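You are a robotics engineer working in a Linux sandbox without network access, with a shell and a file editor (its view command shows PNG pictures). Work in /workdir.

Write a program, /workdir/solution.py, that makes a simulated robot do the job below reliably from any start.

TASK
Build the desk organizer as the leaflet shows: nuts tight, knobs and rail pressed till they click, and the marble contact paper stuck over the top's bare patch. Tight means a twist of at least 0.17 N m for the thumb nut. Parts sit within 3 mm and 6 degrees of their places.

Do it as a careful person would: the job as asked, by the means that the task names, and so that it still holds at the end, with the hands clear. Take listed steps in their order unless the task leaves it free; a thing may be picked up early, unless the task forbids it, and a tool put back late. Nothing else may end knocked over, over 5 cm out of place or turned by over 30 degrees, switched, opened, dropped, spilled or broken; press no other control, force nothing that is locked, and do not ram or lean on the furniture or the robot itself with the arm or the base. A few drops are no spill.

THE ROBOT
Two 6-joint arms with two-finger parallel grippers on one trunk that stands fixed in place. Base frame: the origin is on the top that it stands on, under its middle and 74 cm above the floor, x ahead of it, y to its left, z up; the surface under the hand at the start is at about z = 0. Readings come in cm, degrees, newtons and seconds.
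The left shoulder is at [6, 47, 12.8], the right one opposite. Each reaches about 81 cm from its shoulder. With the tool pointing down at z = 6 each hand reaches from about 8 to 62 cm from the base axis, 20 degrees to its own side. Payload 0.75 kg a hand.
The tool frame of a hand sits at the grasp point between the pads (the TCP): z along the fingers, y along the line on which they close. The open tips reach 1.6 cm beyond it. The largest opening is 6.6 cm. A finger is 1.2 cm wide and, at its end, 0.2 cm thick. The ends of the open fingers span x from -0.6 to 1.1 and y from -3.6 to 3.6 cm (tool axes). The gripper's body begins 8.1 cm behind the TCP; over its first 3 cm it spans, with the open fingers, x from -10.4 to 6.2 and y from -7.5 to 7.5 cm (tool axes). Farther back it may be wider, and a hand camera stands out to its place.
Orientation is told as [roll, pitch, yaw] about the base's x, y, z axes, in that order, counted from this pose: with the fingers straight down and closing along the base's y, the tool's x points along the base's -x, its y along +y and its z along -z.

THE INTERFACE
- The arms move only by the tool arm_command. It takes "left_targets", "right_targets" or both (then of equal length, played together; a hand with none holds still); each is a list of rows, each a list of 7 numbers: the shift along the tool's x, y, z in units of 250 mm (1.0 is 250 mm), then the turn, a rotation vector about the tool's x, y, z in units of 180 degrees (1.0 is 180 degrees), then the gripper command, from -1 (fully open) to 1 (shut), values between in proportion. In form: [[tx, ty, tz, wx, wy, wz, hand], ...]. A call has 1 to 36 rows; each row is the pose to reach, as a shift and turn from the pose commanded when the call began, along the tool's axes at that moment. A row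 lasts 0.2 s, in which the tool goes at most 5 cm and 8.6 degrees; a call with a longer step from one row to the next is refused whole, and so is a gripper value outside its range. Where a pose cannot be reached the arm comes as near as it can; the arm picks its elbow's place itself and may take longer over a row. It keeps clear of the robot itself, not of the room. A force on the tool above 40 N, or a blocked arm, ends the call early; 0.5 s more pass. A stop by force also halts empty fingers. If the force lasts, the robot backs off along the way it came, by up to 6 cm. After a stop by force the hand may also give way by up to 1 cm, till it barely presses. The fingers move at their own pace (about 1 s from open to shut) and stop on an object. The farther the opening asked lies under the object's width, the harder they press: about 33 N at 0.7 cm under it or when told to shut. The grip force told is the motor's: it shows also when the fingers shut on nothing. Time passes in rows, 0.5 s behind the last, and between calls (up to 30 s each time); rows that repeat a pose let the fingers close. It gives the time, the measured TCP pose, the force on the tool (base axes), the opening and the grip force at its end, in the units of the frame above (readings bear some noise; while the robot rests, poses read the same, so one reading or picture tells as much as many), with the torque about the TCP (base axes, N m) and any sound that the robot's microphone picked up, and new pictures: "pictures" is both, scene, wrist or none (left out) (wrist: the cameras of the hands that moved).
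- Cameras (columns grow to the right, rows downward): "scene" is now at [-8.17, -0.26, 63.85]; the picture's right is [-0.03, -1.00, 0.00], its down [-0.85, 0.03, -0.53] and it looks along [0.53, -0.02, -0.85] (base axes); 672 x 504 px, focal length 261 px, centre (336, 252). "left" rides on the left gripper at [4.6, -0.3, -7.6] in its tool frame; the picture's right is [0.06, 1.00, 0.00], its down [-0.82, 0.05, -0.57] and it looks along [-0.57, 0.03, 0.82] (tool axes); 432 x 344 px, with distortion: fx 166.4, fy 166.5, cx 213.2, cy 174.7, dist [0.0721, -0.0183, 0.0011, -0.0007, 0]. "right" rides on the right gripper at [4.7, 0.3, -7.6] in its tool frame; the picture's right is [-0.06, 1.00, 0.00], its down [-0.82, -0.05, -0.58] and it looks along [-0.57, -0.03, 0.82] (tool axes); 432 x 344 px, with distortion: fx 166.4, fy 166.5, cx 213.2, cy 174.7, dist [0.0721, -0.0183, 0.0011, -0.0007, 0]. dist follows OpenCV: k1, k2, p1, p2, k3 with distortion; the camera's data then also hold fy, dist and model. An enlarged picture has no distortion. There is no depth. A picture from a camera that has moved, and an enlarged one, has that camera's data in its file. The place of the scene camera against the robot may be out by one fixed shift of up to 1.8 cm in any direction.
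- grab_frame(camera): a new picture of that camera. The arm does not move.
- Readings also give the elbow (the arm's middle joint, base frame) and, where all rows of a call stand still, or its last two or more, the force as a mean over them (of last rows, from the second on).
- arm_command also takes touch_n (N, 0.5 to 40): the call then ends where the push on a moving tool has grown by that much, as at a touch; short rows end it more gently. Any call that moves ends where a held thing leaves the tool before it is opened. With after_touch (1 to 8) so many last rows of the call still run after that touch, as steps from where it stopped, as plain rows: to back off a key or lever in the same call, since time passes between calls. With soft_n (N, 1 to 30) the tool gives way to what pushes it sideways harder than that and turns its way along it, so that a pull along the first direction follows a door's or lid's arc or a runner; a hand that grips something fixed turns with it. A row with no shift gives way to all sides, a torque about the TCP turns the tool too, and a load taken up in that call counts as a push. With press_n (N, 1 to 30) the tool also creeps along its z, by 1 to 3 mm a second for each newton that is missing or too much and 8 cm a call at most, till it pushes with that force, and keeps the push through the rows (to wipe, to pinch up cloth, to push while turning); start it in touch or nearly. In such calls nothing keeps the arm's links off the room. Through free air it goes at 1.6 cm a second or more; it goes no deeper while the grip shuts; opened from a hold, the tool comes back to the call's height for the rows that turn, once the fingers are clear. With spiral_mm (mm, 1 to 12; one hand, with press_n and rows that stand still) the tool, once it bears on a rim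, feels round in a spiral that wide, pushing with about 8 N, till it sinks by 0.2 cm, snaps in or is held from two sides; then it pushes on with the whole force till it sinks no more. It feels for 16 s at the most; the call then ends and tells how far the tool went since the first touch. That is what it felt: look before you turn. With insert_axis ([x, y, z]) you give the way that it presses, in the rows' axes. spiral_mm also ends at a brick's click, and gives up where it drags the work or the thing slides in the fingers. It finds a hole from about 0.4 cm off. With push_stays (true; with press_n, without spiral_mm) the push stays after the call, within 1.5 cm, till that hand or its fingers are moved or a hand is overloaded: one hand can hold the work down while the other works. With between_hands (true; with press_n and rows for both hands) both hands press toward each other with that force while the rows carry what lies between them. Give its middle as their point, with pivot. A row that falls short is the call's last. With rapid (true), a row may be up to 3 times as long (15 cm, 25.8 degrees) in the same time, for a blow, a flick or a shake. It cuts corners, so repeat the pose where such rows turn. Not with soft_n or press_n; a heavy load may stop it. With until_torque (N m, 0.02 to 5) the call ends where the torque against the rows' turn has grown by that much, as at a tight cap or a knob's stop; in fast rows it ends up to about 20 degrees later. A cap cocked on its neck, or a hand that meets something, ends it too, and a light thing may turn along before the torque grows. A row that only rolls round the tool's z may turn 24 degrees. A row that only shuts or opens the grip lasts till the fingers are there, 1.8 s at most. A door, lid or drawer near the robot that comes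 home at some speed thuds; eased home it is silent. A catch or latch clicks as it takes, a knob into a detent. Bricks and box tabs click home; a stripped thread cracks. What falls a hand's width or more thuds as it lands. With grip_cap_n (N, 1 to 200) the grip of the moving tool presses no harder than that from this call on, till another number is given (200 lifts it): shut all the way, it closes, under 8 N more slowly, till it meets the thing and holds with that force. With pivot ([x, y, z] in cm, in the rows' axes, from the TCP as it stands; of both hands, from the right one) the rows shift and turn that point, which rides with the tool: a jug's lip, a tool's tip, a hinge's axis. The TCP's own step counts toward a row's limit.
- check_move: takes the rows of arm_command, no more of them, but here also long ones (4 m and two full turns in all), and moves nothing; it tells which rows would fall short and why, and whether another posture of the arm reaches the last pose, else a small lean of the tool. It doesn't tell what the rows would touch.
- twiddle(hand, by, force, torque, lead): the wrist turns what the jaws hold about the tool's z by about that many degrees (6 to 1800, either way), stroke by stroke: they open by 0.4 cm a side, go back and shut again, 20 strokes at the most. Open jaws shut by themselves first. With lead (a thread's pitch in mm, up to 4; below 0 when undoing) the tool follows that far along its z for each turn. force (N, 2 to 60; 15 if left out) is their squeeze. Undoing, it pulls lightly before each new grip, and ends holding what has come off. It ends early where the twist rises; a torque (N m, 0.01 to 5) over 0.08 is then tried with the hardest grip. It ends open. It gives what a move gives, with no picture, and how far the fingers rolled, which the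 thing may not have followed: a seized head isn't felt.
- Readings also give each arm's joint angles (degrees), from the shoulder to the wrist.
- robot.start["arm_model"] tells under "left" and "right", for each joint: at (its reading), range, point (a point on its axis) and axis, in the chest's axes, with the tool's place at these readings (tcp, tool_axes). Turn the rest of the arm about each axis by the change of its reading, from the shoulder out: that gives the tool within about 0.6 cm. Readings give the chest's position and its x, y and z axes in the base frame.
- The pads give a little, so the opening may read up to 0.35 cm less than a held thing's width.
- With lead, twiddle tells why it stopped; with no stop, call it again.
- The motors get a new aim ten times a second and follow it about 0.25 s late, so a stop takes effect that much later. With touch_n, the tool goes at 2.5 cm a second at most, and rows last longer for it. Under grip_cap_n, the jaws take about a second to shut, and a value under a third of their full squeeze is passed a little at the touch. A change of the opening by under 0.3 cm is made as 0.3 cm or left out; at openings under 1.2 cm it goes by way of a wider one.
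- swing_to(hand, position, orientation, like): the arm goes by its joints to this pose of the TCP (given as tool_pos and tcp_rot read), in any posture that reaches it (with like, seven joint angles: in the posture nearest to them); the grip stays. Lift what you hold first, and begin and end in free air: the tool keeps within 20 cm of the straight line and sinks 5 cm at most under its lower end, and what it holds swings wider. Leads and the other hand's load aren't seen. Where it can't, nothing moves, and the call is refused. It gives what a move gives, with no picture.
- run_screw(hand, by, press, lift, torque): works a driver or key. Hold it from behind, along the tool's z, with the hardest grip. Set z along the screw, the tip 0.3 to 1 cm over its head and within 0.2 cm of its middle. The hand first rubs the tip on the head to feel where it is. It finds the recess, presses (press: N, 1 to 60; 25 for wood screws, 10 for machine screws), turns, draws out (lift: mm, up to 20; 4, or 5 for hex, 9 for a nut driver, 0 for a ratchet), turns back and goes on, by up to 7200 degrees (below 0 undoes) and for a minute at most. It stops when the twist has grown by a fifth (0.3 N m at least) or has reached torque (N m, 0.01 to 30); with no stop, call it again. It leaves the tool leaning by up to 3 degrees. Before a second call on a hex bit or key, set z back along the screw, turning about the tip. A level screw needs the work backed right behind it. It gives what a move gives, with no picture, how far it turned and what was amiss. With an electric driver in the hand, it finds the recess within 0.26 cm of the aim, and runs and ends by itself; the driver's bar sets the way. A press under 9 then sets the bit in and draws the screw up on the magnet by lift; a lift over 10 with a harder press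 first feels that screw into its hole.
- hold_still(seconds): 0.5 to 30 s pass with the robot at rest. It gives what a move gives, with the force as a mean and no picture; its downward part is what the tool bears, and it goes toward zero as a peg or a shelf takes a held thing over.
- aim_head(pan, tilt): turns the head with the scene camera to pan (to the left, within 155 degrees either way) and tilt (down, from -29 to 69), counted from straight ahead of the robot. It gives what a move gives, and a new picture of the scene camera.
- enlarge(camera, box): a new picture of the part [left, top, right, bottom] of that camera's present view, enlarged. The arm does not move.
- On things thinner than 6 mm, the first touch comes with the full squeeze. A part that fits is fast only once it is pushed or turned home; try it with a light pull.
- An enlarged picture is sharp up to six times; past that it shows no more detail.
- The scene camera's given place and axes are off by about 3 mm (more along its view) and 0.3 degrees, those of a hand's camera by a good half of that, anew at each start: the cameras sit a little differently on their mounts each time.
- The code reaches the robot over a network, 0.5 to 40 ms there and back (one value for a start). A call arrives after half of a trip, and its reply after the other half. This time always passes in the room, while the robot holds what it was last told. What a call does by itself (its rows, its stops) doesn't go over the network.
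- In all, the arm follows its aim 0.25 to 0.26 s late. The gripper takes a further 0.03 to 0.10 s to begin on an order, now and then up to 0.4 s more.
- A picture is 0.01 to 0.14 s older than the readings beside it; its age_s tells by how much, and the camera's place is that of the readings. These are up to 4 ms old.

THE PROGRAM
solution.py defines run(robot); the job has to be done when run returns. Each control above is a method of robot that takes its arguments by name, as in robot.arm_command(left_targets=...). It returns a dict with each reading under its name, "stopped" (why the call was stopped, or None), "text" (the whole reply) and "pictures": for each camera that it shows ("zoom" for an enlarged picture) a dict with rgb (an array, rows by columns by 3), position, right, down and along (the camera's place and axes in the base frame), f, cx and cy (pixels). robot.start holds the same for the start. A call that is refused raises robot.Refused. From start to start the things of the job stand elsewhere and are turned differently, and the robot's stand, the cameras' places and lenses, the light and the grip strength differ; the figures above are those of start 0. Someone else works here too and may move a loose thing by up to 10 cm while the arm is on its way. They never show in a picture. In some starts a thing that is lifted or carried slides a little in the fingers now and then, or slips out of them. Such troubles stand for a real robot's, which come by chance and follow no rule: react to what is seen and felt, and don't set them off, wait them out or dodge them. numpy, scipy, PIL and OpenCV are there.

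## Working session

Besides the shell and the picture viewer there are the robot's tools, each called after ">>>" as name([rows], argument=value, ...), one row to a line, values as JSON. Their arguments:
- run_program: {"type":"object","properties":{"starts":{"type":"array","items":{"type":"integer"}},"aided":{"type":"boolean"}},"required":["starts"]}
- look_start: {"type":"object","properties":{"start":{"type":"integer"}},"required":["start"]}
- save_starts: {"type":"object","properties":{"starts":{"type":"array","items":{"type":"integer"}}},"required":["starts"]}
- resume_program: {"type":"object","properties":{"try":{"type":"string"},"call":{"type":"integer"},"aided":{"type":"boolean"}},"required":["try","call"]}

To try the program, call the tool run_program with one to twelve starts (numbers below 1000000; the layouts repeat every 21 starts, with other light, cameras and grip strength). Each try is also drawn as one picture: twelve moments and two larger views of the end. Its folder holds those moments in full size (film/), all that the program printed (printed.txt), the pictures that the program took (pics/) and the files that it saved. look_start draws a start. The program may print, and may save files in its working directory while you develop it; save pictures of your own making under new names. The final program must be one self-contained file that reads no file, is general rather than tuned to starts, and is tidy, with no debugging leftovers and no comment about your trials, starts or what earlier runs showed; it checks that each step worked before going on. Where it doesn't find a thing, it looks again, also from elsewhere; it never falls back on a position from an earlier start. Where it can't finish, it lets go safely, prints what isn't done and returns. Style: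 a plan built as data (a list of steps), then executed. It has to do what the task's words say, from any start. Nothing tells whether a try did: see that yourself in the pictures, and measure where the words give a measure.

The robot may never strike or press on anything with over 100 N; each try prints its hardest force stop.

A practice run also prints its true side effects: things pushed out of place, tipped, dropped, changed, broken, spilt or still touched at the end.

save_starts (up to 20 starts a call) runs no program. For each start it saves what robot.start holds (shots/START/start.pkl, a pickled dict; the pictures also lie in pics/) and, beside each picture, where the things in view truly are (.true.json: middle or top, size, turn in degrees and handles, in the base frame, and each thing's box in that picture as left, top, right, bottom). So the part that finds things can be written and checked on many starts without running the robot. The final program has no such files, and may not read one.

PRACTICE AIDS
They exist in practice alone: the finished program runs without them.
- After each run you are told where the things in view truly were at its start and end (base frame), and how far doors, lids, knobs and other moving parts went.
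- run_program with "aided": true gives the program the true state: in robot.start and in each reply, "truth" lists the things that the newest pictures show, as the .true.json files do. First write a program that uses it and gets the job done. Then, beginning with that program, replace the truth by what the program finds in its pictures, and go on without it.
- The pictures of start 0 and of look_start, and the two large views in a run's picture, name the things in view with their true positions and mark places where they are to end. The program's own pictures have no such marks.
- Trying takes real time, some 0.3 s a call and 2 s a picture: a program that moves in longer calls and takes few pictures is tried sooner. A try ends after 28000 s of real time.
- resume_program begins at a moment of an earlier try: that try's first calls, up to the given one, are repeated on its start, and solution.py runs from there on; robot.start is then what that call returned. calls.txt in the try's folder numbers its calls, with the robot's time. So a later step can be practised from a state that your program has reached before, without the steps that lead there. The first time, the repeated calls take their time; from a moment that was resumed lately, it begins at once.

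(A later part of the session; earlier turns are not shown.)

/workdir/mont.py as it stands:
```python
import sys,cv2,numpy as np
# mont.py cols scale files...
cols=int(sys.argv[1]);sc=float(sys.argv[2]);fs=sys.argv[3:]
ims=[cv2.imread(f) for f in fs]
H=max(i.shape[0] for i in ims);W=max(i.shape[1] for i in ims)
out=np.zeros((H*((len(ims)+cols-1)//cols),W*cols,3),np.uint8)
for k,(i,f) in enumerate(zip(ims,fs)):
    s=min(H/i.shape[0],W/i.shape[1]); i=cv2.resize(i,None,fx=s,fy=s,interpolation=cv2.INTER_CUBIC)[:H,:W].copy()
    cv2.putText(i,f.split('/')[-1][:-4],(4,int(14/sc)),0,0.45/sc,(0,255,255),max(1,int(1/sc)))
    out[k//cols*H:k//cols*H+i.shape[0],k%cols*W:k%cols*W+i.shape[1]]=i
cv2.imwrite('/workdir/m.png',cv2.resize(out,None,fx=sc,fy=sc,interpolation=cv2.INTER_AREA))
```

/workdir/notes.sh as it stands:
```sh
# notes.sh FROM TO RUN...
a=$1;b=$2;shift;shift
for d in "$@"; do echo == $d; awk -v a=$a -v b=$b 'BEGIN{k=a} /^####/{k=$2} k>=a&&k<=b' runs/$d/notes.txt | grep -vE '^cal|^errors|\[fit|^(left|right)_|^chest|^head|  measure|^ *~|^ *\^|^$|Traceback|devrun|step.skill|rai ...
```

>>> run_program(starts=[0,1,9,10], aided=true)

```text
start 0: the program ran to its end; ended at 420 s after 376 calls; force stops 0; side effects: none; picture: runs/044_start0/film.png
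truly, at the start (base frame, cm): organizer base middle [32.0, 0.7, 4.2], turned -87.0 degrees; short upright middle [27.4, 40.1, 3.6], turned -81.0 degrees; short upright middle [29.4, 27.7, 3.6], turned -81.0 degrees; short upright middle [32.9, 34.6, 3.6], turned -81.0 degrees; back panel middle [37.5, 35.4, 3.6], turned -81.0 degrees; top panel middle [42.0, 36.1, 6.6], turned -81.0 degrees; little drawer middle [48.3, -28.7, 4.9], turned 103.0 degrees; little drawer middle [32.0, -45.2, 4.9], turned -179.0 degrees; tall cup middle [16.0, -27.1, 4.5], turned -104.0 degrees; short cup middle [8.9, -7.8, 2.3], turned -84.0 degrees; marble contact paper middle [35.8, -26.8, 6.0], turned -98.0 degrees; thumb nut middle [22.2, -8.1, 1.1], turned 173.0 degrees; thumb nut middle [63.0, -26.9, 1.1], turned 103.0 degrees; drawer knob middle [53.0, 30.0, 1.3], turned 25.0 degrees; drawer knob middle [19.3, 10.4, 1.3], turned 72.0 degrees; brass rail middle [49.3, -5.3, 2.1], turned 46.0 degrees
truly, at the end (base frame, cm): organizer base middle [32.4, -0.2, 4.2], turned -87.0 degrees; short upright middle [32.2, -4.8, 3.8], turned -177.0 degrees; short upright middle [31.3, 11.6, 3.8], turned -177.0 degrees; short upright middle [31.7, 3.2, 3.8], turned 3.0 degrees; back panel middle [18.2, 35.3, 0.2], turned 81.0 degrees; top panel middle [42.0, 36.1, 6.6], turned -81.0 degrees; little drawer middle [48.3, -28.7, 4.9], turned 103.0 degrees; little drawer middle [32.0, -45.2, 4.9], turned -179.0 degrees; tall cup middle [16.0, -27.1, 4.5], turned -104.0 degrees; short cup middle [8.9, -7.8, 2.3], turned -84.0 degrees; marble contact paper middle [35.8, -26.8, 6.0], turned -98.0 degrees; thumb nut middle [22.2, -8.1, 1.1], turned 173.0 degrees; thumb nut middle [63.0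, -26.9, 1.1], turned 103.0 degrees; drawer knob middle [53.0, 30.0, 1.3], turned 25.0 degrees; drawer knob middle [19.3, 10.4, 1.3], turned 72.0 degrees; brass rail middle [49.3, -5.3, 2.1], turned 46.0 degrees
fit the back panel FAILED the back does not go into its slot call 303
fit the back panel FAILED the left arm does not reach that far call 325
fit the back panel FAILED the left arm does not reach that far call 336
fit the back panel FAILED the left arm does not reach that far call 347
fit the back panel FAILED the left arm does not reach that far call 358
NOT DONE 5 fit the back panel
saved end call 376 t 419.5
real 785 cpu 76

start 1: the program ran to its end; ended at 627 s after 581 calls; force stops 0; side effects: none; picture: runs/044_start1/film.png
truly, at the start (base frame, cm): organizer base middle [22.9, 2.7, 4.2], turned -12.0 degrees; short upright middle [24.3, 39.0, 3.6], turned -82.0 degrees; short upright middle [26.0, 26.5, 3.6], turned -82.0 degrees; short upright middle [29.7, 33.4, 3.6], turned -82.0 degrees; back panel middle [34.3, 34.0, 3.6], turned -82.0 degrees; top panel middle [38.8, 34.6, 6.6], turned -82.0 degrees; little drawer middle [57.3, -35.6, 4.9], turned -36.0 degrees; little drawer middle [49.2, -16.9, 4.9], turned 100.0 degrees; tall cup middle [13.6, -23.3, 4.5], turned 164.0 degrees; short cup middle [29.6, -42.4, 2.3], turned -7.0 degrees; marble contact paper middle [36.6, -23.1, 6.0], turned -96.0 degrees; thumb nut middle [20.5, -43.4, 1.1], turned 21.0 degrees; thumb nut middle [38.6, -42.3, 1.1], turned 145.0 degrees; drawer knob middle [20.2, -16.5, 1.3], turned -84.0 degrees; drawer knob middle [25.0, 16.9, 1.3], turned -5.0 degrees; brass rail middle [50.3, 24.1, 2.1], turned 96.0 degrees
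truly, at the end (base frame, cm): organizer base middle [28.2, -1.3, 4.2], turned -91.0 degrees; short upright middle [27.7, -5.4, 3.8], turned 179.0 degrees; short upright middle [27.8, 10.6, 3.8], turned 179.0 degrees; short upright middle [27.8, 2.6, 3.8], turned -1.0 degrees; back panel middle [11.9, 31.4, 0.2], turned 0.0 degrees; top panel middle [38.7, 34.6, 6.6], turned -83.0 degrees; little drawer middle [57.3, -35.6, 4.9], turned -36.0 degrees; little drawer middle [49.2, -16.9, 4.9], turned 100.0 degrees; tall cup middle [13.6, -23.3, 4.5], turned 164.0 degrees; short cup middle [29.6, -42.4, 2.3], turned -7.0 degrees; marble contact paper middle [36.6, -23.1, 6.0], turned -96.0 degrees; thumb nut middle [20.5, -43.4, 1.1], turned 21.0 degrees; thumb nut middle [38.6, -42.3, 1.1], turned 145.0 degrees; drawer knob middle [20.2, -16.5, 1.3], turned -84.0 degrees; drawer knob middle [19.5, 24.0, 1.3], turned -5.0 degrees; brass rail middle [50.3, 24.1, 2.1], turned 96.0 degrees
fit the back panel FAILED the back does not go into its slot call 353
fit the back panel FAILED the back or its seat is not to be seen call 391
fit the back panel FAILED the back does not go into its slot call 512
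fit the back panel FAILED the left arm does not reach that far call 551
fit the back panel FAILED the left arm does not reach that far call 563
NOT DONE 5 fit the back panel
saved end call 581 t 626.7
real 1179 cpu 93

start 9: the program ran to its end; ended at 451 s after 421 calls; force stops 0; side effects: none; picture: runs/044_start9/film.png
truly, at the start (base frame, cm): organizer base middle [25.0, 3.5, 4.2], turned -106.0 degrees; short upright middle [34.3, 42.2, 3.6], turned -91.0 degrees; short upright middle [34.1, 29.6, 3.6], turned -91.0 degrees; short upright middle [38.8, 35.9, 3.6], turned -91.0 degrees; back panel middle [43.4, 35.8, 3.6], turned -91.0 degrees; top panel middle [48.0, 35.7, 6.6], turned -91.0 degrees; little drawer middle [59.3, -30.2, 4.9], turned -61.0 degrees; little drawer middle [40.4, -44.5, 4.9], turned -179.0 degrees; tall cup middle [31.5, -45.2, 4.5], turned -122.0 degrees; short cup middle [31.9, -26.4, 2.3], turned 83.0 degrees; marble contact paper middle [43.6, -25.8, 6.0], turned -87.0 degrees; thumb nut middle [21.7, -22.7, 1.1], turned 73.0 degrees; thumb nut middle [15.9, -24.6, 1.1], turned 141.0 degrees; drawer knob middle [52.2, -3.1, 1.3], turned 137.0 degrees; drawer knob middle [54.1, 23.5, 1.3], turned 43.0 degrees; brass rail middle [45.7, 17.1, 2.1], turned 176.0 degrees
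truly, at the end (base frame, cm): organizer base middle [25.0, 3.9, 4.2], turned -103.0 degrees; short upright middle [23.6, -0.5, 3.8], turned 167.0 degrees; short upright middle [27.2, 15.2, 3.8], turned -13.0 degrees; short upright middle [25.4, 7.3, 3.8], turned -13.0 degrees; back panel middle [30.7, 6.0, 3.8], turned -103.0 degrees; top panel middle [17.1, 9.2, 4.0], turned -103.0 degrees; little drawer middle [59.3, -30.2, 4.9], turned -61.0 degrees; little drawer middle [40.4, -44.5, 4.9], turned -179.0 degrees; tall cup middle [31.5, -45.2, 4.5], turned -122.0 degrees; short cup middle [31.9, -26.4, 2.3], turned 83.0 degrees; marble contact paper middle [43.6, -25.8, 6.0], turned -87.0 degrees; thumb nut middle [21.7, -22.7, 1.1], turned 73.0 degrees; thumb nut middle [15.9, -24.6, 1.1], turned 141.0 degrees; drawer knob middle [52.2, -3.1, 1.3], turned 137.0 degrees; drawer knob middle [54.1, 23.5, 1.3], turned 43.0 degrees; brass rail middle [45.7, 17.1, 2.1], turned 176.0 degrees
fit the back panel FAILED the back sits 3 mm and 2 degrees off its place call 247
fit the back panel FAILED the back sits 3 mm and 2 degrees off its place call 257
NOT DONE 5 fit the back panel
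lay the top on FAILED the top is not to be seen in its place call 310
lay the top on FAILED the top is not where it was call 332
lay the top on FAILED the top is not where it was call 360
lay the top on FAILED the top is not where it was call 388
lay the top on FAILED the top is not where it was call 416
NOT DONE 6 lay the top on
saved end call 421 t 451.2
real 842 cpu 90

start 10: the program ran to its end; ended at 713 s after 678 calls; force stops 0; side effects: none; picture: runs/044_start10/film.png
truly, at the start (base frame, cm): organizer base middle [29.7, 0.9, 4.2], turned -89.0 degrees; short upright middle [26.9, 42.9, 3.6], turned -110.0 degrees; short upright middle [22.6, 31.0, 3.6], turned -110.0 degrees; short upright middle [29.1, 35.4, 3.6], turned -110.0 degrees; back panel middle [33.4, 33.8, 3.6], turned -110.0 degrees; top panel middle [37.7, 32.2, 6.6], turned -110.0 degrees; little drawer middle [52.0, -19.2, 4.9], turned -82.0 degrees; little drawer middle [62.8, -34.0, 4.9], turned -1.0 degrees; tall cup middle [19.5, -23.5, 4.5], turned -145.0 degrees; short cup middle [14.5, 4.0, 2.3], turned 60.0 degrees; marble contact paper middle [38.5, -26.0, 6.0], turned -86.0 degrees; thumb nut middle [32.3, -28.8, 1.1], turned 39.0 degrees; thumb nut middle [50.7, -47.8, 1.1], turned 111.0 degrees; drawer knob middle [40.6, -7.0, 1.3], turned 60.0 degrees; drawer knob middle [44.9, -9.1, 1.3], turned -16.0 degrees; brass rail middle [43.0, 12.6, 0.4], turned 64.0 degrees
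truly, at the end (base frame, cm): organizer base middle [27.8, -3.0, 4.2], turned -90.0 degrees; short upright middle [27.3, 0.4, 3.8], turned -179.0 degrees; short upright middle [27.3, 8.8, 3.8], turned -180.0 degrees; short upright middle [27.4, -8.1, 3.8], turned -180.0 degrees; back panel middle [10.1, 30.5, 0.2], turned -140.0 degrees; top panel middle [37.6, 32.2, 6.6], turned -110.0 degrees; little drawer middle [52.0, -19.2, 4.9], turned -82.0 degrees; little drawer middle [62.8, -34.0, 4.9], turned -1.0 degrees; tall cup middle [19.5, -23.5, 4.5], turned -145.0 degrees; short cup middle [14.5, 4.0, 2.3], turned 60.0 degrees; marble contact paper middle [38.5, -26.0, 6.0], turned -86.0 degrees; thumb nut middle [32.3, -28.8, 1.1], turned 39.0 degrees; thumb nut middle [50.7, -47.8, 1.1], turned 111.0 degrees; drawer knob middle [40.6, -7.0, 1.3], turned 60.0 degrees; drawer knob middle [44.9, -9.1, 1.3], turned -16.0 degrees; brass rail middle [43.0, 12.6, 0.4], turned 64.0 degrees
fit the back panel FAILED the back does not go into its slot call 325
fit the back panel FAILED the left arm does not reach that far call 402
fit the back panel FAILED the back does not go into its slot call 519
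fit the back panel FAILED the back does not go into its slot call 626
fit the back panel FAILED the left arm does not reach that far call 659
NOT DONE 5 fit the back panel
saved end call 678 t 713.0
real 1396 cpu 123
```

```bash
cd /workdir; du -sh runs/044_start0; sh notes.sh 4 5 044_start0 | head -c 7000
```

```text
318M	runs/044_start0
== 044_start0
#### 4 fit the right upright call 155 t 197.8 real 351 cpu 59
leg upright True left 1.58 1.36 [31.88 -4.66 131.59 -11.51 64.53 -42.79] [70.61 43.32 56.62 -15.12 77.09 -102.66] []
 gripped upright .68 [.03 .03 .09 -.08 .16 -.06]
 seen [-.18 .82 2.38 -17.44 3.08 .83]
 lined [.05 -.05 .01 .07 .19 .02]
 seen [-.17 .56 1.42 -17.24 4.64 .54]
 lined [-.06 -.27 .15 -.71 -.52 -.3]
 way (-.45, -.3, -.3, 18, 4) [-.38 -.48 .06]
 way (-.45, .3, -.5, 18, 4) [-.47 . -.42]
 way (-.45, .3, -.5, 18, 4) [-.48 . -.42]
 way (-.45, .15, -.6, 1, 4) [-.36 .13 -.4]
 way (.5, 0, -.5, 0, 4) [.07 .01 -.46]
 way (.5, 0, -.6, 0, 2) [.24 -.04 -.63]
 way (.3, 0, -.8, 0, 0) [.28 -.04 -.52]
 way (.1, 0, -.95, 0, 0) [.28 -.04 -.47]
 way (.1, 0, -.7, -.0, 0) [.2 .04 -.47]
 seen [-.03 .15 .02 .14 -.72 -.13]
 down [.01 .15 .08] [.01 .17 -.04]
 sits upright [.06 -.04 1.41] .95
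 TRUE upright [4.58 -.44 3.8] yaw -90 tilt 0 [1.0, 6.6]
 TRUE upright [-11.44 -.4 3.8] yaw -90 tilt 0 [1.0, 6.6]
 TRUE upright [-3.43 -.42 3.8] yaw 90 tilt 0 [1.0, 6.6]
#### 5 fit the back panel call 199 t 248.3 real 433 cpu 62
leg back True left 2.04 .4 [14.46 2.75 120.12 -1.65 58.29 -63.45] [51.5 32.57 73.73 -.32 74.69 -34.48] []
 gripped back .28 [.01 -.07 .07 .07 .24 -.04]
 seen [-.4 .75 2.81 -17.48 4.13 .42]
 lined [-.02 .04 .01 .22 -.01 -.2]
 seen [-.26 .69 1.6 -17.82 3.88 .52]
 lined [-.01 . . .17 -.1 -.01]
 way (-.45, -.2, -.3, 18, 4) [-.49 -.13 -.16]
 way (-.45, .3, -.5, 18, 4) [-.46 -.02 -.52]
 way (-.45, .3, -.5, 18, 4) [-.45 -.03 -.52]
 way (-.45, .15, -.6, 1, 4) [-.39 .05 -.86]
 way (.8999999999999999, 0, -.5, 0, 4) [.39 .25 -.66]
 way (.8999999999999999, 0, -.6, 0, 2) [.53 .28 -.89]
 way (.5399999999999999, 0, -.8, 0, 0) [.55 .25 -.47]
 way (.1, 0, -.95, 0, 0) [.53 .17 -.25]
 way (.1, 0, -.7, -.8, 0) [.43 .19 -.27]
 seen [.13 -.05 .27 1.4 -2.02 .2]
 down [.22 .04 .57] [.24 -.01 -.02]
 TRUE back [-3.55 4.89 4.1] yaw 0 tilt 2 [1.0, 7.2]
 seen [-.35 .77 2.36 -17.86 4.01 .44]
 lined [-.08 -.01 -.3 -.07 .04 -.06]
 seen [-.34 .58 1.32 -18.29 3.97 .71]
 lined [-.01 .04 -.12 .11 -.34 -.16]
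 way (-.45, -.2, -.3, 18, 4) [-.39 -.16 .38]
 way (-.45, .45, -.5, 18, 4) [-.37 .45 -.02]
 way (-.45, .45, -.5, 18, 4) [-.36 .46 .]
 way (-.45, .15, -.6, 1, 4) [-.42 .46 -.32]
 way (1.05, 0, -.5, 0, 4) [1.09 -.03 -.27]
 way (1.05, 0, -.6, 0, 2) [1.25 .01 -.35]
 way (.63, 0, -.8, 0, 0) [.95 -.12 -.33]
 way (.1, 0, -.95, 0, 0) [.59 -.11 -.21]
 way (.1, 0, -.7, -.8, 0) [.3 -.02 -.27]
 seen [.36 . .33 1.05 -2.4 .19]
 down [.47 .08 .69] [.48 .03 -.02]
 TRUE back [-3.15 4.87 4.1] yaw 0 tilt 2 [1.0, 7.3]
 seen [-.29 .64 2.31 -17.57 3.63 .57]
 lined [.01 .02 .05 .21 -.11 .21]
 seen [-.22 .69 1.66 -17.95 4.03 .81]
 lined [-.02 -.06 .06 -.03 .03 -.12]
 way (-.45, -.2, -.3, 18, 4) [-.22 -.03 .01]
 way (-.45, .2, -.5, 18, 4) [-.24 .06 -.1]
 way (-.45, .2, -.5, 18, 4) [-.24 .07 -.1]
 way (-.45, .15, -.6, 1, 4) [-.26 .04 -.61]
 way (.8, 0, -.5, 0, 4) [.73 -.01 -.18]
 way (.8, 0, -.6, 0, 2) [.94 .09 -.36]
 way (.48, 0, -.8, 0, 0) [.84 -.05 -.29]
 way (.1, 0, -.95, 0, 0) [.64 -.05 -.21]
 way (.1, 0, -.7, -.8, 0) [.41 .03 -.27]
 seen [.45 .07 .33 1.22 -2.46 .21]
 down [.55 .15 .7] [.58 .1 -.02]
 TRUE back [-3.05 4.87 4.1] yaw 0 tilt 2 [1.0, 7.3]
 seen [-.25 .71 2.3 -17.52 3.66 .37]
 lined [.01 -.02 .06 .1 -.12 -.09]
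 seen [-.18 .66 1.64 -18.02 3.91 .45]
 lined [-.03 .03 .1 .02 .37 .16]
 way (-.45, -.2, -.3, 18, 4) [-.45 -.12 -.24]
 way (-.45, .35, -.5, 18, 4) [-.35 .04 -.32]
 way (-.45, .35, -.5, 18, 4) [-.35 .03 -.33]
 way (-.45, .15, -.6, 1, 4) [-.51 .05 -.85]
 way (.95, 0, -.5, 0, 4) [.39 .29 -.58]
 way (.95, 0, -.6, 0, 2) [.5 .31 -.87]
 way (.57, 0, -.8, 0, 0) [.56 .2 -.45]
 way (.1, 0, -.95, 0, 0) [.47 .15 -.25]
 way (.1, 0, -.7, -.8, 0) [.38 .15 -.3]
 seen [.15 .39 .27 1.24 -2.13 -.56]
 down [.11 .32 .6] [.39 .55 -.01]
 TRUE back [-3.45 4.89 4.1] yaw 0 tilt 2 [1.0, 7.2]
 File "/workdir/src/h_steps.py", line 430, in attempt
 perform(desk, step)
 File "/workdir/src/h_steps.py", line 400, in perform
 step.bring(desk, step.kind, step.seat)
 File "/workdir/src/h_steps.py", line 100, in fit_wall
d_arm.Trouble: the back does not go into its slot
 TRUE back [-3.83 5.31 6.] yaw 1 tilt 19 [2.6, 9.3]
 File "/workdir/src/h_steps.py", line 400, in perform
 step.bring(desk, step.kind, step.seat)
 File "/workdir/src/h_steps.py", line 81, in fit_wall
 arm.move(job.tool(tipped(-.45, inset, 1.5, WALL_LEAN, dip)), rest=1)
 File "/workdir/src/d_arm.py", line 207, in move
d_arm.Trouble: the left arm does not reach that far
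 TRUE back [-3.35 4.78 7.9] yaw 0 tilt 7 [4.2, 11.7]
 File "/workdir/src/h_steps.py", line 400, in perform
 step.bring(desk, step.kind, step.seat)
 File "/workdir/src/h_steps.py", line 81, in fit_wall
 arm.move(job.tool(tipped(-.45, inset, 1.5, WALL_LEAN, dip)), rest=1)
 File "/workdir/src/d_arm.py", line 207, in move
d_arm.Trouble: the left arm does not reach that far
 TRUE back [-3.15 4.87 8.1] yaw 0 tilt 7 [4.3, 11.9]
 File "/workdir/src/h_steps.py", line 400, in perform
 step.bring(desk, step.kind, step.seat)
 File "/workdir/src/h_steps.py", line 81, in fit_wall
 arm.move(job.tool(tipped(-.45, inset, 1.5, WALL_LEAN, dip)), rest=1)
 File "/workdir/src/d_arm.py", line 207, in move
d_arm.Trouble: the left arm does not reach that far
 TRUE back [-3.25 4.88 8.1] yaw 0 tilt 7 [4.3, 11.9]
 File "/workdir/src/h_steps.py", line 400, in perform
 step.bring(desk, step.kind, step.seat)
 File "/workdir/src/h_steps.py", line 81, in fit_wall
 arm.move(job.tool(tipped(-.45, inset, 1.5, WALL_LEAN, dip)), rest=1)
 File "/workdir/src/d_arm.py", line 207, in move
d_arm.Trouble: the left arm does not reach that far
 TRUE back [-3.35 4.88 7.9] yaw 0 tilt 7 [4.1, 11.6]
 TRUE back [-55.85 .52 32.5] yaw 106 tilt 10 [28.2, 36.8]
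park back [30.19 55.23] [21.5 34.5]
```

```bash
cd /workdir; sh notes.sh 5 6 044_start9 | head -c 4000; grep -h '####' runs/044_start9/notes.txt
```

```text
== 044_start9
#### 5 fit the back panel call 202 t 243.7 real 434 cpu 63
leg back True left 1.29 .4 [22.99 14.42 103.66 .2 59.92 -66.88] [63.76 34.69 70.39 -.62 72.8 -37.98] []
 gripped back .29 [-.02 .02 .05 .04 .42 -.12]
 seen [-.1 -.84 2.52 17.79 3.98 -.9]
 lined [. -.05 .01 .36 .17 .29]
 seen [-.22 -.69 1.6 18.18 4.08 -.16]
 lined [.07 -.08 -.08 .51 -.17 .26]
 way (-.45, -.2, -.3, 18, 4) [-.4 -.1 -.48]
 way (-.45, .3, -.5, 18, 4) [-.42 .09 -.47]
 way (-.45, .3, -.5, 18, 4) [-.44 .12 -.47]
 way (-.45, .15, -.6, 1, 4) [-.4 .04 -.8]
 way (.8999999999999999, 0, -.5, 0, 4) [.38 -.13 -.56]
 way (.8999999999999999, 0, -.6, 0, 2) [.52 -.18 -.52]
 way (.5399999999999999, 0, -.8, 0, 0) [.51 -.13 -.62]
 way (.1, 0, -.95, 0, 0) [.41 -.04 -.55]
 way (.1, 0, -.7, -.8, 0) [.4 -.01 -.5]
 seen [.24 -.11 .05 .23 -.62 -.1]
 down [.27 .11 .14] [.27 .08 -.05]
posture missed [-16.63 -27.06 99.99 -1.16 103.61 1.89] [-20. -25. 92. . 110. .]
 sits back [.44 -.15 2.26] .98
 sits2 back [.32 -.03 1.73] .99
 File "/workdir/src/h_steps.py", line 430, in attempt
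 perform(desk, step)
 File "/workdir/src/h_steps.py", line 406, in perform
 inspect(desk, step, step.proud)
 File "/workdir/src/h_steps.py", line 387, in inspect
d_arm.Trouble: the back sits 3 mm and 2 degrees off its place
 TRUE back [-3.34 4.67 3.8] yaw 0 tilt 4 [1.0, 6.6]
 sits back [.4 -.13 1.42] .97
 sits2 back [.33 -.02 1.86] .99
 File "/workdir/src/h_steps.py", line 430, in attempt
 perform(desk, step)
 File "/workdir/src/h_steps.py", line 406, in perform
 inspect(desk, step, step.proud)
 File "/workdir/src/h_steps.py", line 387, in inspect
d_arm.Trouble: the back sits 3 mm and 2 degrees off its place
 TRUE back [-3.34 4.67 3.8] yaw 0 tilt 4 [1.0, 6.6]
 TRUE back [-3.34 4.67 3.8] yaw 0 tilt 4 [1.0, 6.6]
#### 6 lay the top on call 260 t 319.6 real 544 cpu 69
leg top True left 1.5 .44 [1.81 14.78 96.57 31.25 68.78 -98.34] [39.5 54.9 60.09 64.98 112.09 -36.65] []
 gripped top .75 [.01 .05 .06 -.03 .11 .18]
 seen [-.51 .19 2.72 8.59 .28 .51]
 lined [.05 -.05 .03 -.29 .06 -.32]
 seen [-.29 .19 2.12 7.67 .15 -.05]
 lined [. .06 .02 .12 -.09 -.21]
 sits top [.25 .25 .03] .53
 File "/workdir/src/h_steps.py", line 430, in attempt
 perform(desk, step)
 File "/workdir/src/h_steps.py", line 402, in perform
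 inspect(desk, step, 8.0)
 File "/workdir/src/h_steps.py", line 393, in inspect
d_arm.Trouble: the top is not to be seen in its place
 TRUE top [-3.39 -8.89 4.] yaw 0 tilt 39 [.0, 7.9]
leg top True left 1.4 .44 [6.64 11.14 103.12 31.37 64.25 -96.8] [39.28 55.56 58.7 65.06 112.98 -36.01] []
 File "/workdir/src/g_skills.py", line 140, in __init__
 self.part, self.stop = fetch(desk, kind, site)
 File "/workdir/src/g_skills.py", line 103, in fetch
 pick(desk, part, take)
 File "/workdir/src/g_skills.py", line 26, in pick
d_arm.Trouble: the top is not where it was
 TRUE top [-3.39 -8.89 4.] yaw 0 tilt 39 [.0, 7.9]
leg top True left 1.41 .44 [1.45 14.28 97.42 31.78 69.2 -99.2] [39.27 55.55 58.72 65.06 112.97 -36.03] []
 File "/workdir/src/g_skills.py", line 140, in __init__
 self.part, self.stop = fetch(desk, kind, site)
 File "/workdir/src/g_skills.py", line 103, in fetch
 pick(desk, part, take)
 File "/workdir/src/g_skills.py", line 26, in pick
d_arm.Trouble: the top is not where it was
 TRUE top [-3.39 -8.89 4.] yaw 0 tilt 39 [.0, 7.9]
leg top True left 1.4 .44 [1.76 14.41 97.01 31.36 68.1 -97.53] [39.26 55.49 58.86 65.04 112.92 -36.09] []
 File "/workdir/src/g_skills.py", line 140, in __init__
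 self.part, self.stop = fetch(desk, kind, site)
 File "/workdir/src/g_skills.py", line 103, in fetch
 pick(desk, part, take)
 File "/workdir/src/g_skills.py", line 26, in pick
d_arm.Trouble: the top is not where it was
 TRUE top [-3.39 -8.89 4.] yaw 0 tilt 39 [.0, 7.9]
leg top True left 1.4 .44 [1.72 15.53 95.34 31.07 69.42 -98.09] [39.26 55.46 58.93 65.04 112.88 -36.12] []
 File "/workdir/src/g_skills.py", line 140, in __init__
 self.part, self.stop = fetch(desk, kind, site)
 File "/workdir/src/g_skills.py", l#### 0 look over the desk call 0 t 0 real 0 cpu 0
#### 1 set out the base call 78 t 105.3 real 227 cpu 52
#### 2 fit the left upright call 84 t 105.3 real 238 cpu 55
#### 3 fit the middle upright call 121 t 150.5 real 292 cpu 58
#### 4 fit the right upright call 158 t 192.4 real 350 cpu 61
#### 5 fit the back panel call 202 t 243.7 real 434 cpu 63
#### 6 lay the top on call 260 t 319.6 real 544 cpu 69
```

```bash
cd /workdir; for r in 014_start0 014_start3 014_start14 014_start16 012_start0 012_start3; do echo == $r; awk '/^####/{p=($0~/back/)} p' runs/$r/notes.txt | grep -E 'way|down|TRUE|leg|seen' | sed 's/  */ /g;s/\[ /[/g;s/ \]/]/g;s/\b0\./\./g' | cut -c1-130 | head -24; done | head -c 7000
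```

```text
== 014_start0
leg back True left 1.56 .4 [13.88 1.49 121.72 -.35 57.83 -65.93] [51.44 32.53 73.78 -.35 74.72 -34.61] []
 seen [-.22 .68 2.66 -17.68 3.17 .03]
 seen [-.35 .7 1.4 -18.22 2.75 .5]
 way (-.45, -.2, -.3, 18, 3) [-.53 -.19 -.04]
 way (-.45, .3, -.5, 18, 3) [-.25 .02 -.16]
 way (-.45, .3, -.5, 18, 3) [-.23 .04 -.17]
 way (-.45, .2, -.75, 1, 3) [-.3 . -.65]
 way (.4, .05, -.7, 0, 3) [.06 .14 -.64]
 way (.4, .05, -.7, 0, 3) [.07 .16 -.64]
 way (.25, 0, -.8, 0, 0) [.23 .12 -.56]
 way (0, 0, -.95, 0, 0) [.24 .09 -.42]
 way (0, 0, -.7, -.8, 0) [.15 .12 -.38]
 seen [-.11 . .12 1.13 -1.16 .06]
 down [-.05 .06 .3] [-.05 .05 -.04]
 TRUE back [-3.34 4.98 3.8] yaw 0 tilt 0 [1.0, 6.6]
 TRUE back [-3.34 4.98 3.8] yaw 0 tilt 0 [1.0, 6.6]
== 014_start3
leg back True left 1.55 .4 [35.76 -8.36 133.1 -.41 53.97 -69.61] [54.61 34.93 69.93 -.4 73.88 -31.73] []
 seen [-.47 .88 2.46 -17.36 3.25 .49]
 seen [-.49 .53 1.24 -18.13 3.4 .16]
 way (-.45, -.2, -.3, 18, 3) [-.47 -.17 -.12]
 way (-.45, .3, -.5, 18, 3) [-.29 .15 -.13]
 way (-.45, .3, -.5, 18, 3) [-.29 .16 -.13]
 way (-.45, .2, -.75, 1, 3) [-.25 .1 -.69]
 way (.4, .05, -.7, 0, 3) [.13 .37 -.57]
 way (.4, .05, -.7, 0, 3) [.14 .38 -.59]
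 way (.25, 0, -.8, 0, 0) [.23 .24 -.48]
 way (0, 0, -.95, 0, 0) [.23 .22 -.34]
 way (0, 0, -.7, -.8, 0) [.21 .21 -.27]
 seen [-.04 -.04 .62 1.62 -1.6 .25]
 down [.03 .07 .86] [.04 .01 .39]
 TRUE back [-3.53 4.83 4.1] yaw 0 tilt 2 [1.0, 7.2]
 seen [-.37 .84 2.41 -17.52 2.9 .51]
 seen [-.31 .67 1.35 -17.76 3.15 .29]
 way (-.45, -.2, -.3, 18, 3) [-.41 -.14 -.24]
 way (-.45, .45, -.5, 18, 3) [-.26 .1 -.41]
 way (-.45, .45, -.5, 18, 3) [-.25 .11 -.42]
 way (-.45, .2, -.75, 1, 3) [-.3 .05 -.67]
 way (.4, .05, -.7, 0, 3) [. .28 -.75]
 way (.4, .05, -.7, 0, 3) [.01 .28 -.75]
 way (.25, 0, -.8, 0, 0) [.32 .25 -.13]
== 014_start14
leg back True left 1.72 .4 [47.44 -1.94 125.56 1.81 55.45 -42.74] [54.59 38.23 63.53 1.8 77.3 143.54] []
 seen [-.75 .51 2.34 -18.02 4.86 .23]
 seen [-.08 .6 1.34 -18.39 2.43 .58]
 way (-.45, -.2, -.3, 18, 3) [-.4 -.1 -.28]
 way (-.45, .3, -.5, 18, 3) [-.34 -.07 -.4]
 way (-.45, .3, -.5, 18, 3) [-.34 -.06 -.4]
 way (-.45, .2, -.75, 1, 3) [-.28 -.05 -.66]
 way (.4, .05, -.7, 0, 3) [.15 .17 -.68]
 way (.4, .05, -.7, 0, 3) [.16 .18 -.68]
 way (.25, 0, -.8, 0, 0) [.37 .17 -.48]
 way (0, 0, -.95, 0, 0) [.37 .14 -.36]
 way (0, 0, -.7, -.8, 0) [.29 .12 -.38]
 seen [.32 -.08 .1 1.22 -1.22 -.18]
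 down [.38 -.05 .29] [.38 .01 -.07]
 TRUE back [-3.5 4.9 3.8] yaw -180 tilt 0 [1.0, 6.6]
== 014_start16
== 012_start0
leg back True left 1.56 .4 [13.88 1.49 121.72 -.35 57.83 -65.93] [51.52 32.28 74.19 -.33 74.56 -34.66] []
 seen [.21 .11 1.86 .58 -.19 -.18]
 down [.01 .12 -.03] [.01 .05 -.02]
 seen [.11 .15 .22 2.26 -2.12 .17]
 seen [.01 .07 1.34 1.05 -1.74 .37]
 down [.09 .14 .02] [.09 .09 .03]
 seen [-.27 .06 .08 -2.51 -.16 .09]
 TRUE back [-3.34 4.98 3.8] yaw 0 tilt 2 [1.0, 6.6]
== 012_start3
leg back True left 1.55 .4 [35.76 -8.36 133.1 -.41 53.97 -69.61] [54.51 34.97 69.79 -.4 73.98 -32.39] []
 seen [-.2 .3 1.56 1.16 .73 .04]
 down [.48 -.38 .67] [.48 -.31 .42]
 seen [.08 .11 .03 1.89 .56 .65]
 TRUE back [-2.94 7.61 2.] yaw 0 tilt 87 [1.6, 2.3]
 TRUE back [-2.94 7.61 2.] yaw 0 tilt 87 [1.6, 2.3]
```

```bash
cd /workdir; sh notes.sh 5 5 044_start1 044_start10 | grep -E '==|leg|down|TRUE|Trouble|park|way \(-.45, .[2-4]5?, -.5|way \(-.45, -|0, -.6, 0, 2' | uniq | cut -c1-100 | head -c 9000
```

```text
== 044_start1
leg back True left 1.22 .4 [18.48 -2.21 126.53 .1 56.59 -61.48] [53.82 28.02 81.75 -.26 71.16 -33.97
 way (-.45, -.2, -.3, 18, 4) [-.48 -.2 -.09]
 way (-.45, .3, -.5, 18, 4) [-.5 .12 -.44]
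 way (-.45, .3, -.5, 18, 4) [-.5 .13 -.44]
 way (.8999999999999999, 0, -.6, 0, 2) [.59 .38 -.73]
 down [.2 .04 .42] [.21 .04 -.]
 TRUE back [-3.48 4.84 4.] yaw 0 tilt 2 [1.0, 7.1]
 way (-.45, -.2, -.3, 18, 4) [-.37 -.22 -.11]
 way (-.45, .45, -.5, 18, 4) [-.31 .17 -.4]
 way (-.45, .45, -.5, 18, 4) [-.31 .16 -.42]
 way (1.05, 0, -.6, 0, 2) [.77 .34 -.69]
 down [.24 .09 .35] [.25 .08 -.]
 TRUE back [-3.48 4.84 4.] yaw 0 tilt 1 [1.0, 7.0]
 way (-.45, -.2, -.3, 18, 4) [-.33 -.22 -.09]
 way (-.45, .2, -.5, 18, 4) [-.33 -.14 -.16]
 way (-.45, .2, -.5, 18, 4) [-.32 -.11 -.17]
 way (.8, 0, -.6, 0, 2) [.4 .38 -.79]
 down [.28 .19 .38] [.28 .16 .04]
 TRUE back [-3.58 4.84 4.] yaw 0 tilt 2 [1.0, 7.0]
 way (-.45, -.2, -.3, 18, 4) [-.26 -.22 -.13]
 way (-.45, .35, -.5, 18, 4) [-.28 -.08 -.16]
 way (-.45, .35, -.5, 18, 4) [-.28 -.05 -.16]
 way (.95, 0, -.6, 0, 2) [.59 .4 -.69]
 down [.21 .22 .53] [.22 .2 .]
 TRUE back [-3.59 4.94 4.1] yaw 0 tilt 2 [1.0, 7.2]
d_arm.Trouble: the back does not go into its slot
 TRUE back [-3.7 5.44 6.1] yaw 0 tilt 21 [2.8, 9.3]
 way (-.45, -.2, -.3, 18, 4) [-.61 -.07 -.28]
 way (-.45, .3, -.5, 18, 4) [-.52 .04 -.31]
 way (-.45, .3, -.5, 18, 4) [-.53 .03 -.31]
 way (.8999999999999999, 0, -.6, 0, 2) [.95 .11 -.47]
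 down [.7 .31 1.12] [1.1 .45 .41]
 TRUE back [-2.68 4.55 4.8] yaw 0 tilt 3 [1.6, 8.0]
d_arm.Trouble: the back or its seat is not to be seen
 TRUE back [-3.3 5.3 6.1] yaw 1 tilt 20 [2.8, 9.4]
 way (-.45, -.2, -.3, 18, 4) [-.71 -.25 -.38]
 way (-.45, .3, -.5, 18, 4) [-.59 -.18 -.44]
 way (-.45, .3, -.5, 18, 4) [-.58 -.17 -.45]
 way (.8999999999999999, 0, -.6, 0, 2) [.52 .4 -.85]
 down [.4 .11 .87] [.42 .09 .01]
 TRUE back [-3.59 4.94 4.2] yaw 0 tilt 3 [1.0, 7.5]
 way (-.45, -.2, -.3, 18, 4) [-.37 -.23 -.15]
 way (-.45, .45, -.5, 18, 4) [-.25 -.04 -.24]
 way (-.45, .45, -.5, 18, 4) [-.24 -.03 -.23]
 way (1.05, 0, -.6, 0, 2) [.6 .42 -.72]
 down [.36 .16 .52] [.36 .13 .03]
 TRUE back [-3.59 4.94 4.1] yaw 0 tilt 2 [1.0, 7.1]
 way (-.45, -.2, -.3, 18, 4) [-.45 -.16 -.14]
 way (-.45, .2, -.5, 18, 4) [-.34 -.02 -.2]
 way (-.45, .2, -.5, 18, 4) [-.34 -.01 -.2]
 way (.8, 0, -.6, 0, 2) [.38 .39 -.91]
 down [.15 .14 .78] [.17 .12 -.01]
 TRUE back [-3.59 4.94 4.2] yaw 0 tilt 3 [1.0, 7.4]
 way (-.45, -.2, -.3, 18, 4) [-.54 -.27 .06]
 way (-.45, .35, -.5, 18, 4) [-.51 .09 -.11]
 way (-.45, .35, -.5, 18, 4) [-.51 .1 -.11]
 way (.95, 0, -.6, 0, 2) [.64 .39 -.73]
 down [.43 .22 .45] [.43 .17 .03]
 TRUE back [-3.59 4.94 4.] yaw 0 tilt 2 [1.0, 7.1]
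d_arm.Trouble: the back does not go into its slot
 TRUE back [-4. 5.53 6.] yaw 0 tilt 21 [2.8, 9.2]
 way (-.45, -.2, -.3, 18, 4) [-.46 -.21 -.14]
 way (-.45, .3, -.5, 18, 4) [-.21 -.05 -.13]
 way (-.45, .3, -.5, 18, 4) [-.21 -.04 -.14]
 way (.8999999999999999, 0, -.6, 0, 2) [.51 .45 -.8]
 down [.17 .23 .5] [.18 .21 .]
 TRUE back [-3.49 4.94 4.1] yaw 0 tilt 2 [1.0, 7.1]
d_arm.Trouble: the left arm does not reach that far
 TRUE back [-3.49 4.94 4.1] yaw 0 tilt 2 [1.0, 7.1]
d_arm.Trouble: the left arm does not reach that far
 TRUE back [-3.38 4.54 8.1] yaw 0 tilt 11 [3.8, 12.5]
 TRUE back [-56.82 .81 32.7] yaw 108 tilt 15 [27.9, 37.6]
park back [30.27 55.56] [12.5 28.5]
== 044_start10
leg back True left 1.7 .4 [31.13 .72 122.51 4.76 58.11 -80.15] [51.22 29.29 79.14 4.18 72.59 141.84]
 way (-.45, -.2, -.3, 18, 4) [-.47 -.2 -.17]
 way (-.45, .3, -.5, 18, 4) [-.49 -. -.47]
 way (-.45, .3, -.5, 18, 4) [-.49 -. -.51]
 way (.8999999999999999, 0, -.6, 0, 2) [.6 .27 -.76]
 down [.3 -.05 .48] [.31 -.05 -.02]
 TRUE back [-3.5 4.8 4.1] yaw -180 tilt 2 [1.0, 7.1]
 way (-.45, -.2, -.3, 18, 4) [-.43 -.28 -.18]
 way (-.45, .45, -.5, 18, 4) [-.32 .02 -.49]
 way (-.45, .45, -.5, 18, 4) [-.32 .03 -.49]
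 way (1.05, 0, -.6, 0, 2) [.7 .34 -.86]
 down [.37 -.07 .58] [.38 -. -.03]
 TRUE back [-3.6 4.8 4.1] yaw -180 tilt 2 [1.0, 7.2]
 way (-.45, -.2, -.3, 18, 4) [-.53 -.12 -.31]
 way (-.45, .2, -.5, 18, 4) [-.56 .01 -.49]
 way (-.45, .2, -.5, 18, 4) [-.55 .02 -.5]
 way (.8, 0, -.6, 0, 2) [.4 .3 -.88]
 down [.14 -.09 .61] [.16 .07 -.03]
 TRUE back [-3.5 4.8 4.1] yaw -180 tilt 3 [1.0, 7.2]
 way (-.45, -.2, -.3, 18, 4) [-.5 -.16 -.24]
 way (-.45, .35, -.5, 18, 4) [-.44 -. -.62]
 way (-.45, .35, -.5, 18, 4) [-.45 .01 -.61]
 way (.95, 0, -.6, 0, 2) [.58 .35 -.87]
 down [.28 .36 .75] [.58 .41 .07]
 TRUE back [-3.6 4.9 4.2] yaw -180 tilt 3 [1.0, 7.4]
d_arm.Trouble: the back does not go into its slot
 TRUE back [-4. 5.3 6.] yaw -180 tilt 19 [2.7, 9.3]
 way (-.45, -.2, -.3, 18, 4) [-2.79 .12 .25]
 way (-.45, .3, -.5, 18, 4) [-2.72 .13 .25]
 way (-.45, .3, -.5, 18, 4) [-2.71 .13 .24]
 way (.8999999999999999, 0, -.6, 0, 2) [-1.71 .46 .95]
 down [-5.9 .13 2.53] [6.53 -.29 3.01]
 TRUE back [.18 5.3 4.2] yaw -180 tilt 6 [1.0, 7.4]
d_arm.Trouble: the left arm does not reach that far
 TRUE back [.18 5.3 4.2] yaw -180 tilt 6 [1.0, 7.4]
 way (-.45, -.2, -.3, 18, 4) [-.58 -.21 -.36]
 way (-.45, .3, -.5, 18, 4) [-.32 -.07 -.47]
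 way (-.45, .3, -.5, 18, 4) [-.32 -.06 -.47]
 way (.8999999999999999, 0, -.6, 0, 2) [.56 .19 -.66]
 down [.38 -.07 .39] [.38 -.04 .27]
 TRUE back [-3.42 4.76 3.9] yaw -180 tilt 2 [1.0, 6.9]
 way (-.45, -.2, -.3, 18, 4) [-.43 -.3 -.39]
 way (-.45, .45, -.5, 18, 4) [-.44 -.09 -.57]
 way (-.45, .45, -.5, 18, 4) [-.44 -.07 -.57]
 way (1.05, 0, -.6, 0, 2) [.72 .22 -.93]
 down [.44 .04 .87] [.46 -.11 .08]
 TRUE back [-3.52 4.76 4.2] yaw -180 tilt 3 [1.0, 7.3]
 way (-.45, -.2, -.3, 18, 4) [-.43 -.22 -.21]
 way (-.45, .2, -.5, 18, 4) [-.33 -.04 -.23]
 way (-.45, .2, -.5, 18, 4) [-.33 -.02 -.23]
 way (.8, 0, -.6, 0, 2) [.56 .2 -.78]
 down [.45 .1 .71] [.46 -.07 .13]
 TRUE back [-3.52 4.86 4.] yaw -180 tilt 3 [1.0, 7.1]
 way (-.45, -.2, -.3, 18, 4) [-.45 -.14 -.42]
 way (-.45, .35, -.5, 18, 4) [-.46 -.04 -.47]
 way (-.45, .35, -.5, 18, 4) [-.46 -.03 -.47]
 way (.95, 0, -.6, 0, 2) [.72 .25 -.7]
 down [.41 .01 .42] [.41 -.08 .12]
 TRUE back [-3.42 4.76 3.9] yaw -180 tilt 3 [1.0, 6.9]
d_arm.Trouble: the back does not go into its slot
 TRUE back [-4.1 5.77 6.] yaw -180 tilt 18 [2.6, 9.3]
 way (-.45, -.2, -.3, 18, 4) [-.45 -.28 -.14]
 way (-.45, .3, -.5, 18, 4) [-.42 -.13 -.37]
 way (-.45, .3, -.5, 18, 4) [-.41 -.12 -.38]
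 way (.8999999999999999, 0, -.6, 0, 2) [.55 .17 -.72]
 down [.42 -.01 .48] [.43 -.08 .17]
 TRUE back [-3.42 4.76 4.] yaw -180 tilt 2 [1.0, 7.0]
 way (-.45, -.2, -.3, 18, 4) [-.5 -.15 -.08]
 way (-.45, .45, -.5, 18, 4) [-.56 -.07 -.46]
 way (-.45, .45, -.5, 18, 4) [-.56 -.07 -.44]
 way (1.05, 0, -.6, 0, 2) [.72 .22 -.77]
 down [.44 .02 .63] [.45 -.06 .15]
 TRUE back [-3.5 4.7 4.] yaw -180 tilt 3 [1.0, 7.0]
 way (-.45, -.2, -.3, 18, 4) [-.45 -.22 -.47]
 way (-.45, .2, -.5, 18, 4) [-.39 -.1 -.48]
 way (-.45, .2, -.5, 18, 4) [-.34 -.07 -.46]
 way (.8, 0, -.6, 0, 2) [.5 .14 -.79]
 down [.44 .06 .64] [.45 -.08 .14]
 TRUE back [-3.5 4.7 4.] yaw -180 tilt 3 [1.0, 7.0]
 way (-.45, -.2, -.3, 18, 4) [-.48 -.17 -.53]
 way (-.45, .35, -.5, 18, 4) [-.48 -.1 -.55]
 way (-.45, .35, -.5, 18, 4) [-.48 -.07 -.56]
 way (.95, 0, -.6, 0, 2) [.65 .26 -.76]
 down [.38 -.02 .62] [.39 -.01 .19]
 TRUE back [-3.6 4.8 4.] yaw -180 tilt 3 [1.0, 7.1]
d_arm.Trouble: the back does not go into its slot
 TRUE back [-4. 5.5 5.9] yaw -180 tilt 18 [2.6, 9.2]
 way (-.45, -.2, -.3, 18, 4) [-.38 -.1 -.25]
 way (-.45, .3, -.5, 18, 4) [-.41 .13 -.32]
 way (-.45, .3, -.5, 18, 4) [-.41 .14 -.32]
 way (.8999999999999999, 0, -.6, 0, 2) [.95 -.01 -.4]
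 down [.39 .02 .76] [.43 .19 -.06]
 TRUE back [-3.1 4.8 4.2] yaw -180 tilt 3 [1.0, 7.4]
d_arm.Trouble: the left arm does not reach that far
 TRUE back [-3.1 4.8 4.2] yaw -180 tilt 3 [1.0, 7.4]
 TRUE back [-56.3 -5.9 32.5] yaw 113 tilt 8 [28.7, 36.3]
park back [22.36 53.58] [12.5 28.5]
```

```bash
cd /workdir; for r in 044_start0 044_start1; do awk '/^####/{p=($0~/back/)} p' runs/$r/notes.txt | grep -B5 -m2 'down' | grep -v '^--' | sed 's/  */ /g;s/\[ /[/g;s/ \]/]/g;s/\b0\./\./g' | cut -c1-130; done; sed -n '213,232p' runs/044_start0/calls.txt | cut -c1-200
```

```text
 way (.1, 0, -.7, -.8, 0) [.43 .19 -.27]
 [fit 130 call 231]
 measure base .92 [85, 39] [.16 -.25 .01 . -. -.49]
 measure back .98 [46, 94] [.01 .01 .06 -.14 -1.42 .28]
 seen [.13 -.05 .27 1.4 -2.02 .2]
 down [.22 .04 .57] [.24 -.01 -.02]
 way (.1, 0, -.7, -.8, 0) [.3 -.02 -.27]
 [fit 136 call 256]
 measure base .95 [72, 49] [-.02 .05 -. -. -. -.01]
 measure back .98 [84, 99] [.01 .02 .05 -.31 -1.85 -.21]
 seen [.36 . .33 1.05 -2.4 .19]
 down [.47 .08 .69] [.48 .03 -.02]
 way (.1, 0, -.7, -.8, 0) [.43 .23 -.28]
 [fit 147 call 280]
 measure base .86 [74, 41] [.23 -.26 -. -. -. -.13]
 measure back .98 [46, 95] [.02 .02 .08 -.37 -.84 .09]
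 seen [.13 -.03 .2 1.49 -1.43 .02]
 down [.2 .04 .42] [.21 .04 -.]
 way (.1, 0, -.7, -.8, 0) [.47 .07 -.33]
 [fit 153 call 306]
 measure base .79 [74, 41] [.03 -.26 -. -. -. .04]
 measure back .98 [76, 96] [.01 -.01 .04 -.46 -.54 -.14]
 seen [.19 .01 .17 1.5 -1.19 .07]
 down [.24 .09 .35] [.25 .08 -.]
213 269.8 s arm_command
214 269.8 s enlarge
215 269.9 s enlarge
216 271.1 s arm_command
217 272.0 s arm_command
218 272.1 s enlarge
219 272.1 s enlarge
220 273.2 s arm_command
221 274.1 s arm_command
222 275.1 s arm_command
223 275.8 s arm_command
224 277.5 s arm_command
225 278.9 s arm_command
226 279.8 s arm_command
227 280.9 s arm_command
228 281.8 s arm_command
229 282.6 s arm_command
230 282.6 s enlarge
231 282.6 s enlarge
232 282.9 s grab_frame
```

```bash
cd /workdir; awk '/^####/{p=($0~/top/)} p' runs/044_start9/notes.txt | head -32 | sed 's/  */ /g;s/\[ /[/g;s/ \]/]/g;s/\b0\./\./g' | cut -c1-130; grep -E '^(28[0-9]|29[0-5]) ' runs/044_start9/log.txt | cut -c1-140; cat dev/rep.py | head -30
```

```text
#### 6 lay the top on call 260 t 319.6 real 544 cpu 69
 [fit 168 call 261]
 measure base .99 [371] [-.14 -.02 .04 . -. -.]
 [fit 169 call 262]
 measure drawer .97 [263] [.12 -.3 -.01 -. -. .38]
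 [fit 170 call 262]
 measure drawer .97 [263] [.43 -.24 -. -. -. -.32]
 [fit 171 call 263]
 measure short cup .96 [136] [.1 -.23 -. -. -. .]
 [fit 172 call 263]
 measure tall cup .98 [166] [.09 -.38 . -. -. .]
 [fit 173 call 263]
 measure nut .97 [100] [-.05 -.22 . -. -. .]
 [fit 174 call 263]
 measure nut .95 [99] [-.14 -.23 . -. -. .]
 [fit 175 call 264]
 measure rail .92 [235] [.25 .1 -. . -. -.22]
 [fit 176 call 264]
 measure knob .93 [131] [.43 .14 -. -. -. .]
 [fit 177 call 264]
 measure knob .92 [130] [.4 -.06 -. . -. -.]
leg top True left 1.5 .44 [1.81 14.78 96.57 31.25 68.78 -98.34] [39.5 54.9 60.09 64.98 112.09 -36.65] []
 [fit 178 call 267]
 measure top .99 [80, 274] [.19 -.25 .02 .27 -.15 -.01]
 gripped top .75 [.01 .05 .06 -.03 .11 .18]
 [fit 180 call 275]
 measure base .81 [0, 177] [-.07 .02 .01 . . -.12]
 measure top .99 [254, 309] [.38 .08 -.27 -.34 -.44 .08]
 seen [-.51 .19 2.72 8.59 .28 .51]
 lined [.05 -.05 .03 -.29 .06 -.32]
 [fit 182 call 282]
 measure base .85 [0, 179] [-.37 -.15 . . . -.2]
280 t343.8 arm_command {'left_targets': 2}  left joints allow a turn about the tool's z of: [140.0, -200.0]
281 t343.8 enlarge {'camera': 'right', 'box': [109, 0, 328, 174]}  
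282 t343.8 enlarge {'camera': 'scene', 'box': [216, 227, 373, 345]}  
283 t344.8 arm_command {'left_targets': 1}  left joints allow a turn about the tool's z of: [140.0, -200.0]
284 t345.7 arm_command {'left_targets': 2}  left joints allow a turn about the tool's z of: [140.0, -200.0]
285 t346.6 arm_command {'left_targets': 2}  left joints allow a turn about the tool's z of: [140.0, -200.0]
286 t347.6 arm_command {'left_targets': 2}  left joints allow a turn about the tool's z of: [140.0, -200.0]
287 t348.5 arm_command {'left_targets': 2}  left joints allow a turn about the tool's z of: [140.0, -200.0]
288 t350.2 arm_command {'left_targets': 6}  left joints allow a turn about the tool's z of: [130.0, -210.0]
289 t351.1 arm_command {'left_targets': 2}  left joints allow a turn about the tool's z of: [130.0, -210.0]
290 t352.2 arm_command {'left_targets': 3}  left joints allow a turn about the tool's z of: [140.0, -210.0]
291 t356.1 arm_command {'right_targets': 16}  right joints allow a turn about the tool's z of: [170.0, -170.0]
292 t360.4 arm_command {'left_targets': 19}  left joints allow a turn about the tool's z of: [170.0, -170.0]
293 t360.4 enlarge {'camera': 'scene', 'box': [213, 227, 381, 353]}  
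294 t364.4 arm_command {'left_targets': 15}  left joints allow a turn about the tool's z of: [290.0, -60.0]
295 t364.4 enlarge {'camera': 'left', 'box': [48, 0, 383, 267]}  
import sys;sys.path.insert(0,'/workdir/dev')
from util import *
import e_shop
IMS=[]
def show(ss,x):
    vs=[]
    for s in ss:
        if not any(s.view is v for v in vs): vs.append(s.view)
    for v in vs: IMS.append(draw([s for s in ss if s.view is v],x,1.5 if v.size[0]<500 else 1))
e_shop.SHOW=show
def rec(run,n):
    return pickle.load(open(f'/workdir/runs/{run}/rec/{n:03d}.pkl','rb'))
def rect(v,T,xr,yr,s=150,step=.2):
    xs=np.arange(xr[0],xr[1],1/s);ys=np.arange(yr[1],yr[0],-1/s)
    P=np.stack([*np.meshgrid(xs,ys),np.zeros((len(ys),len(xs)))],-1)
    im=cv2.remap(v.rgb[...,::-1].copy(),v.project(apply(T,P)).astype(np.float32),None,cv2.INTER_CUBIC);o=im.copy()
    for k in range(-100,100):
        c=(255,255,0) if k%5 else (0,0,255)
        cv2.line(o,(int((k*step-xr[0])*s),0),(int((k*step-xr[0])*s),9999),c);cv2.line(o,(0,int((yr[1]-k*step)*s)),(9999,int((yr[1]-k*step)*s)),c)
    return cv2.addWeighted(im,.7,o,.3,0)
if __name__=='__main__':
    for n in sys.argv[2:]:
        desk,views,doubts=rec(sys.argv[1],int(n));desk.measure(views,doubts)
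    mont(IMS,3)
```

```bash
cd /workdir; python3 mont.py 2 0.8 runs/044_start9/fits/18[0-3].jpg
```

```text
(no output)
```

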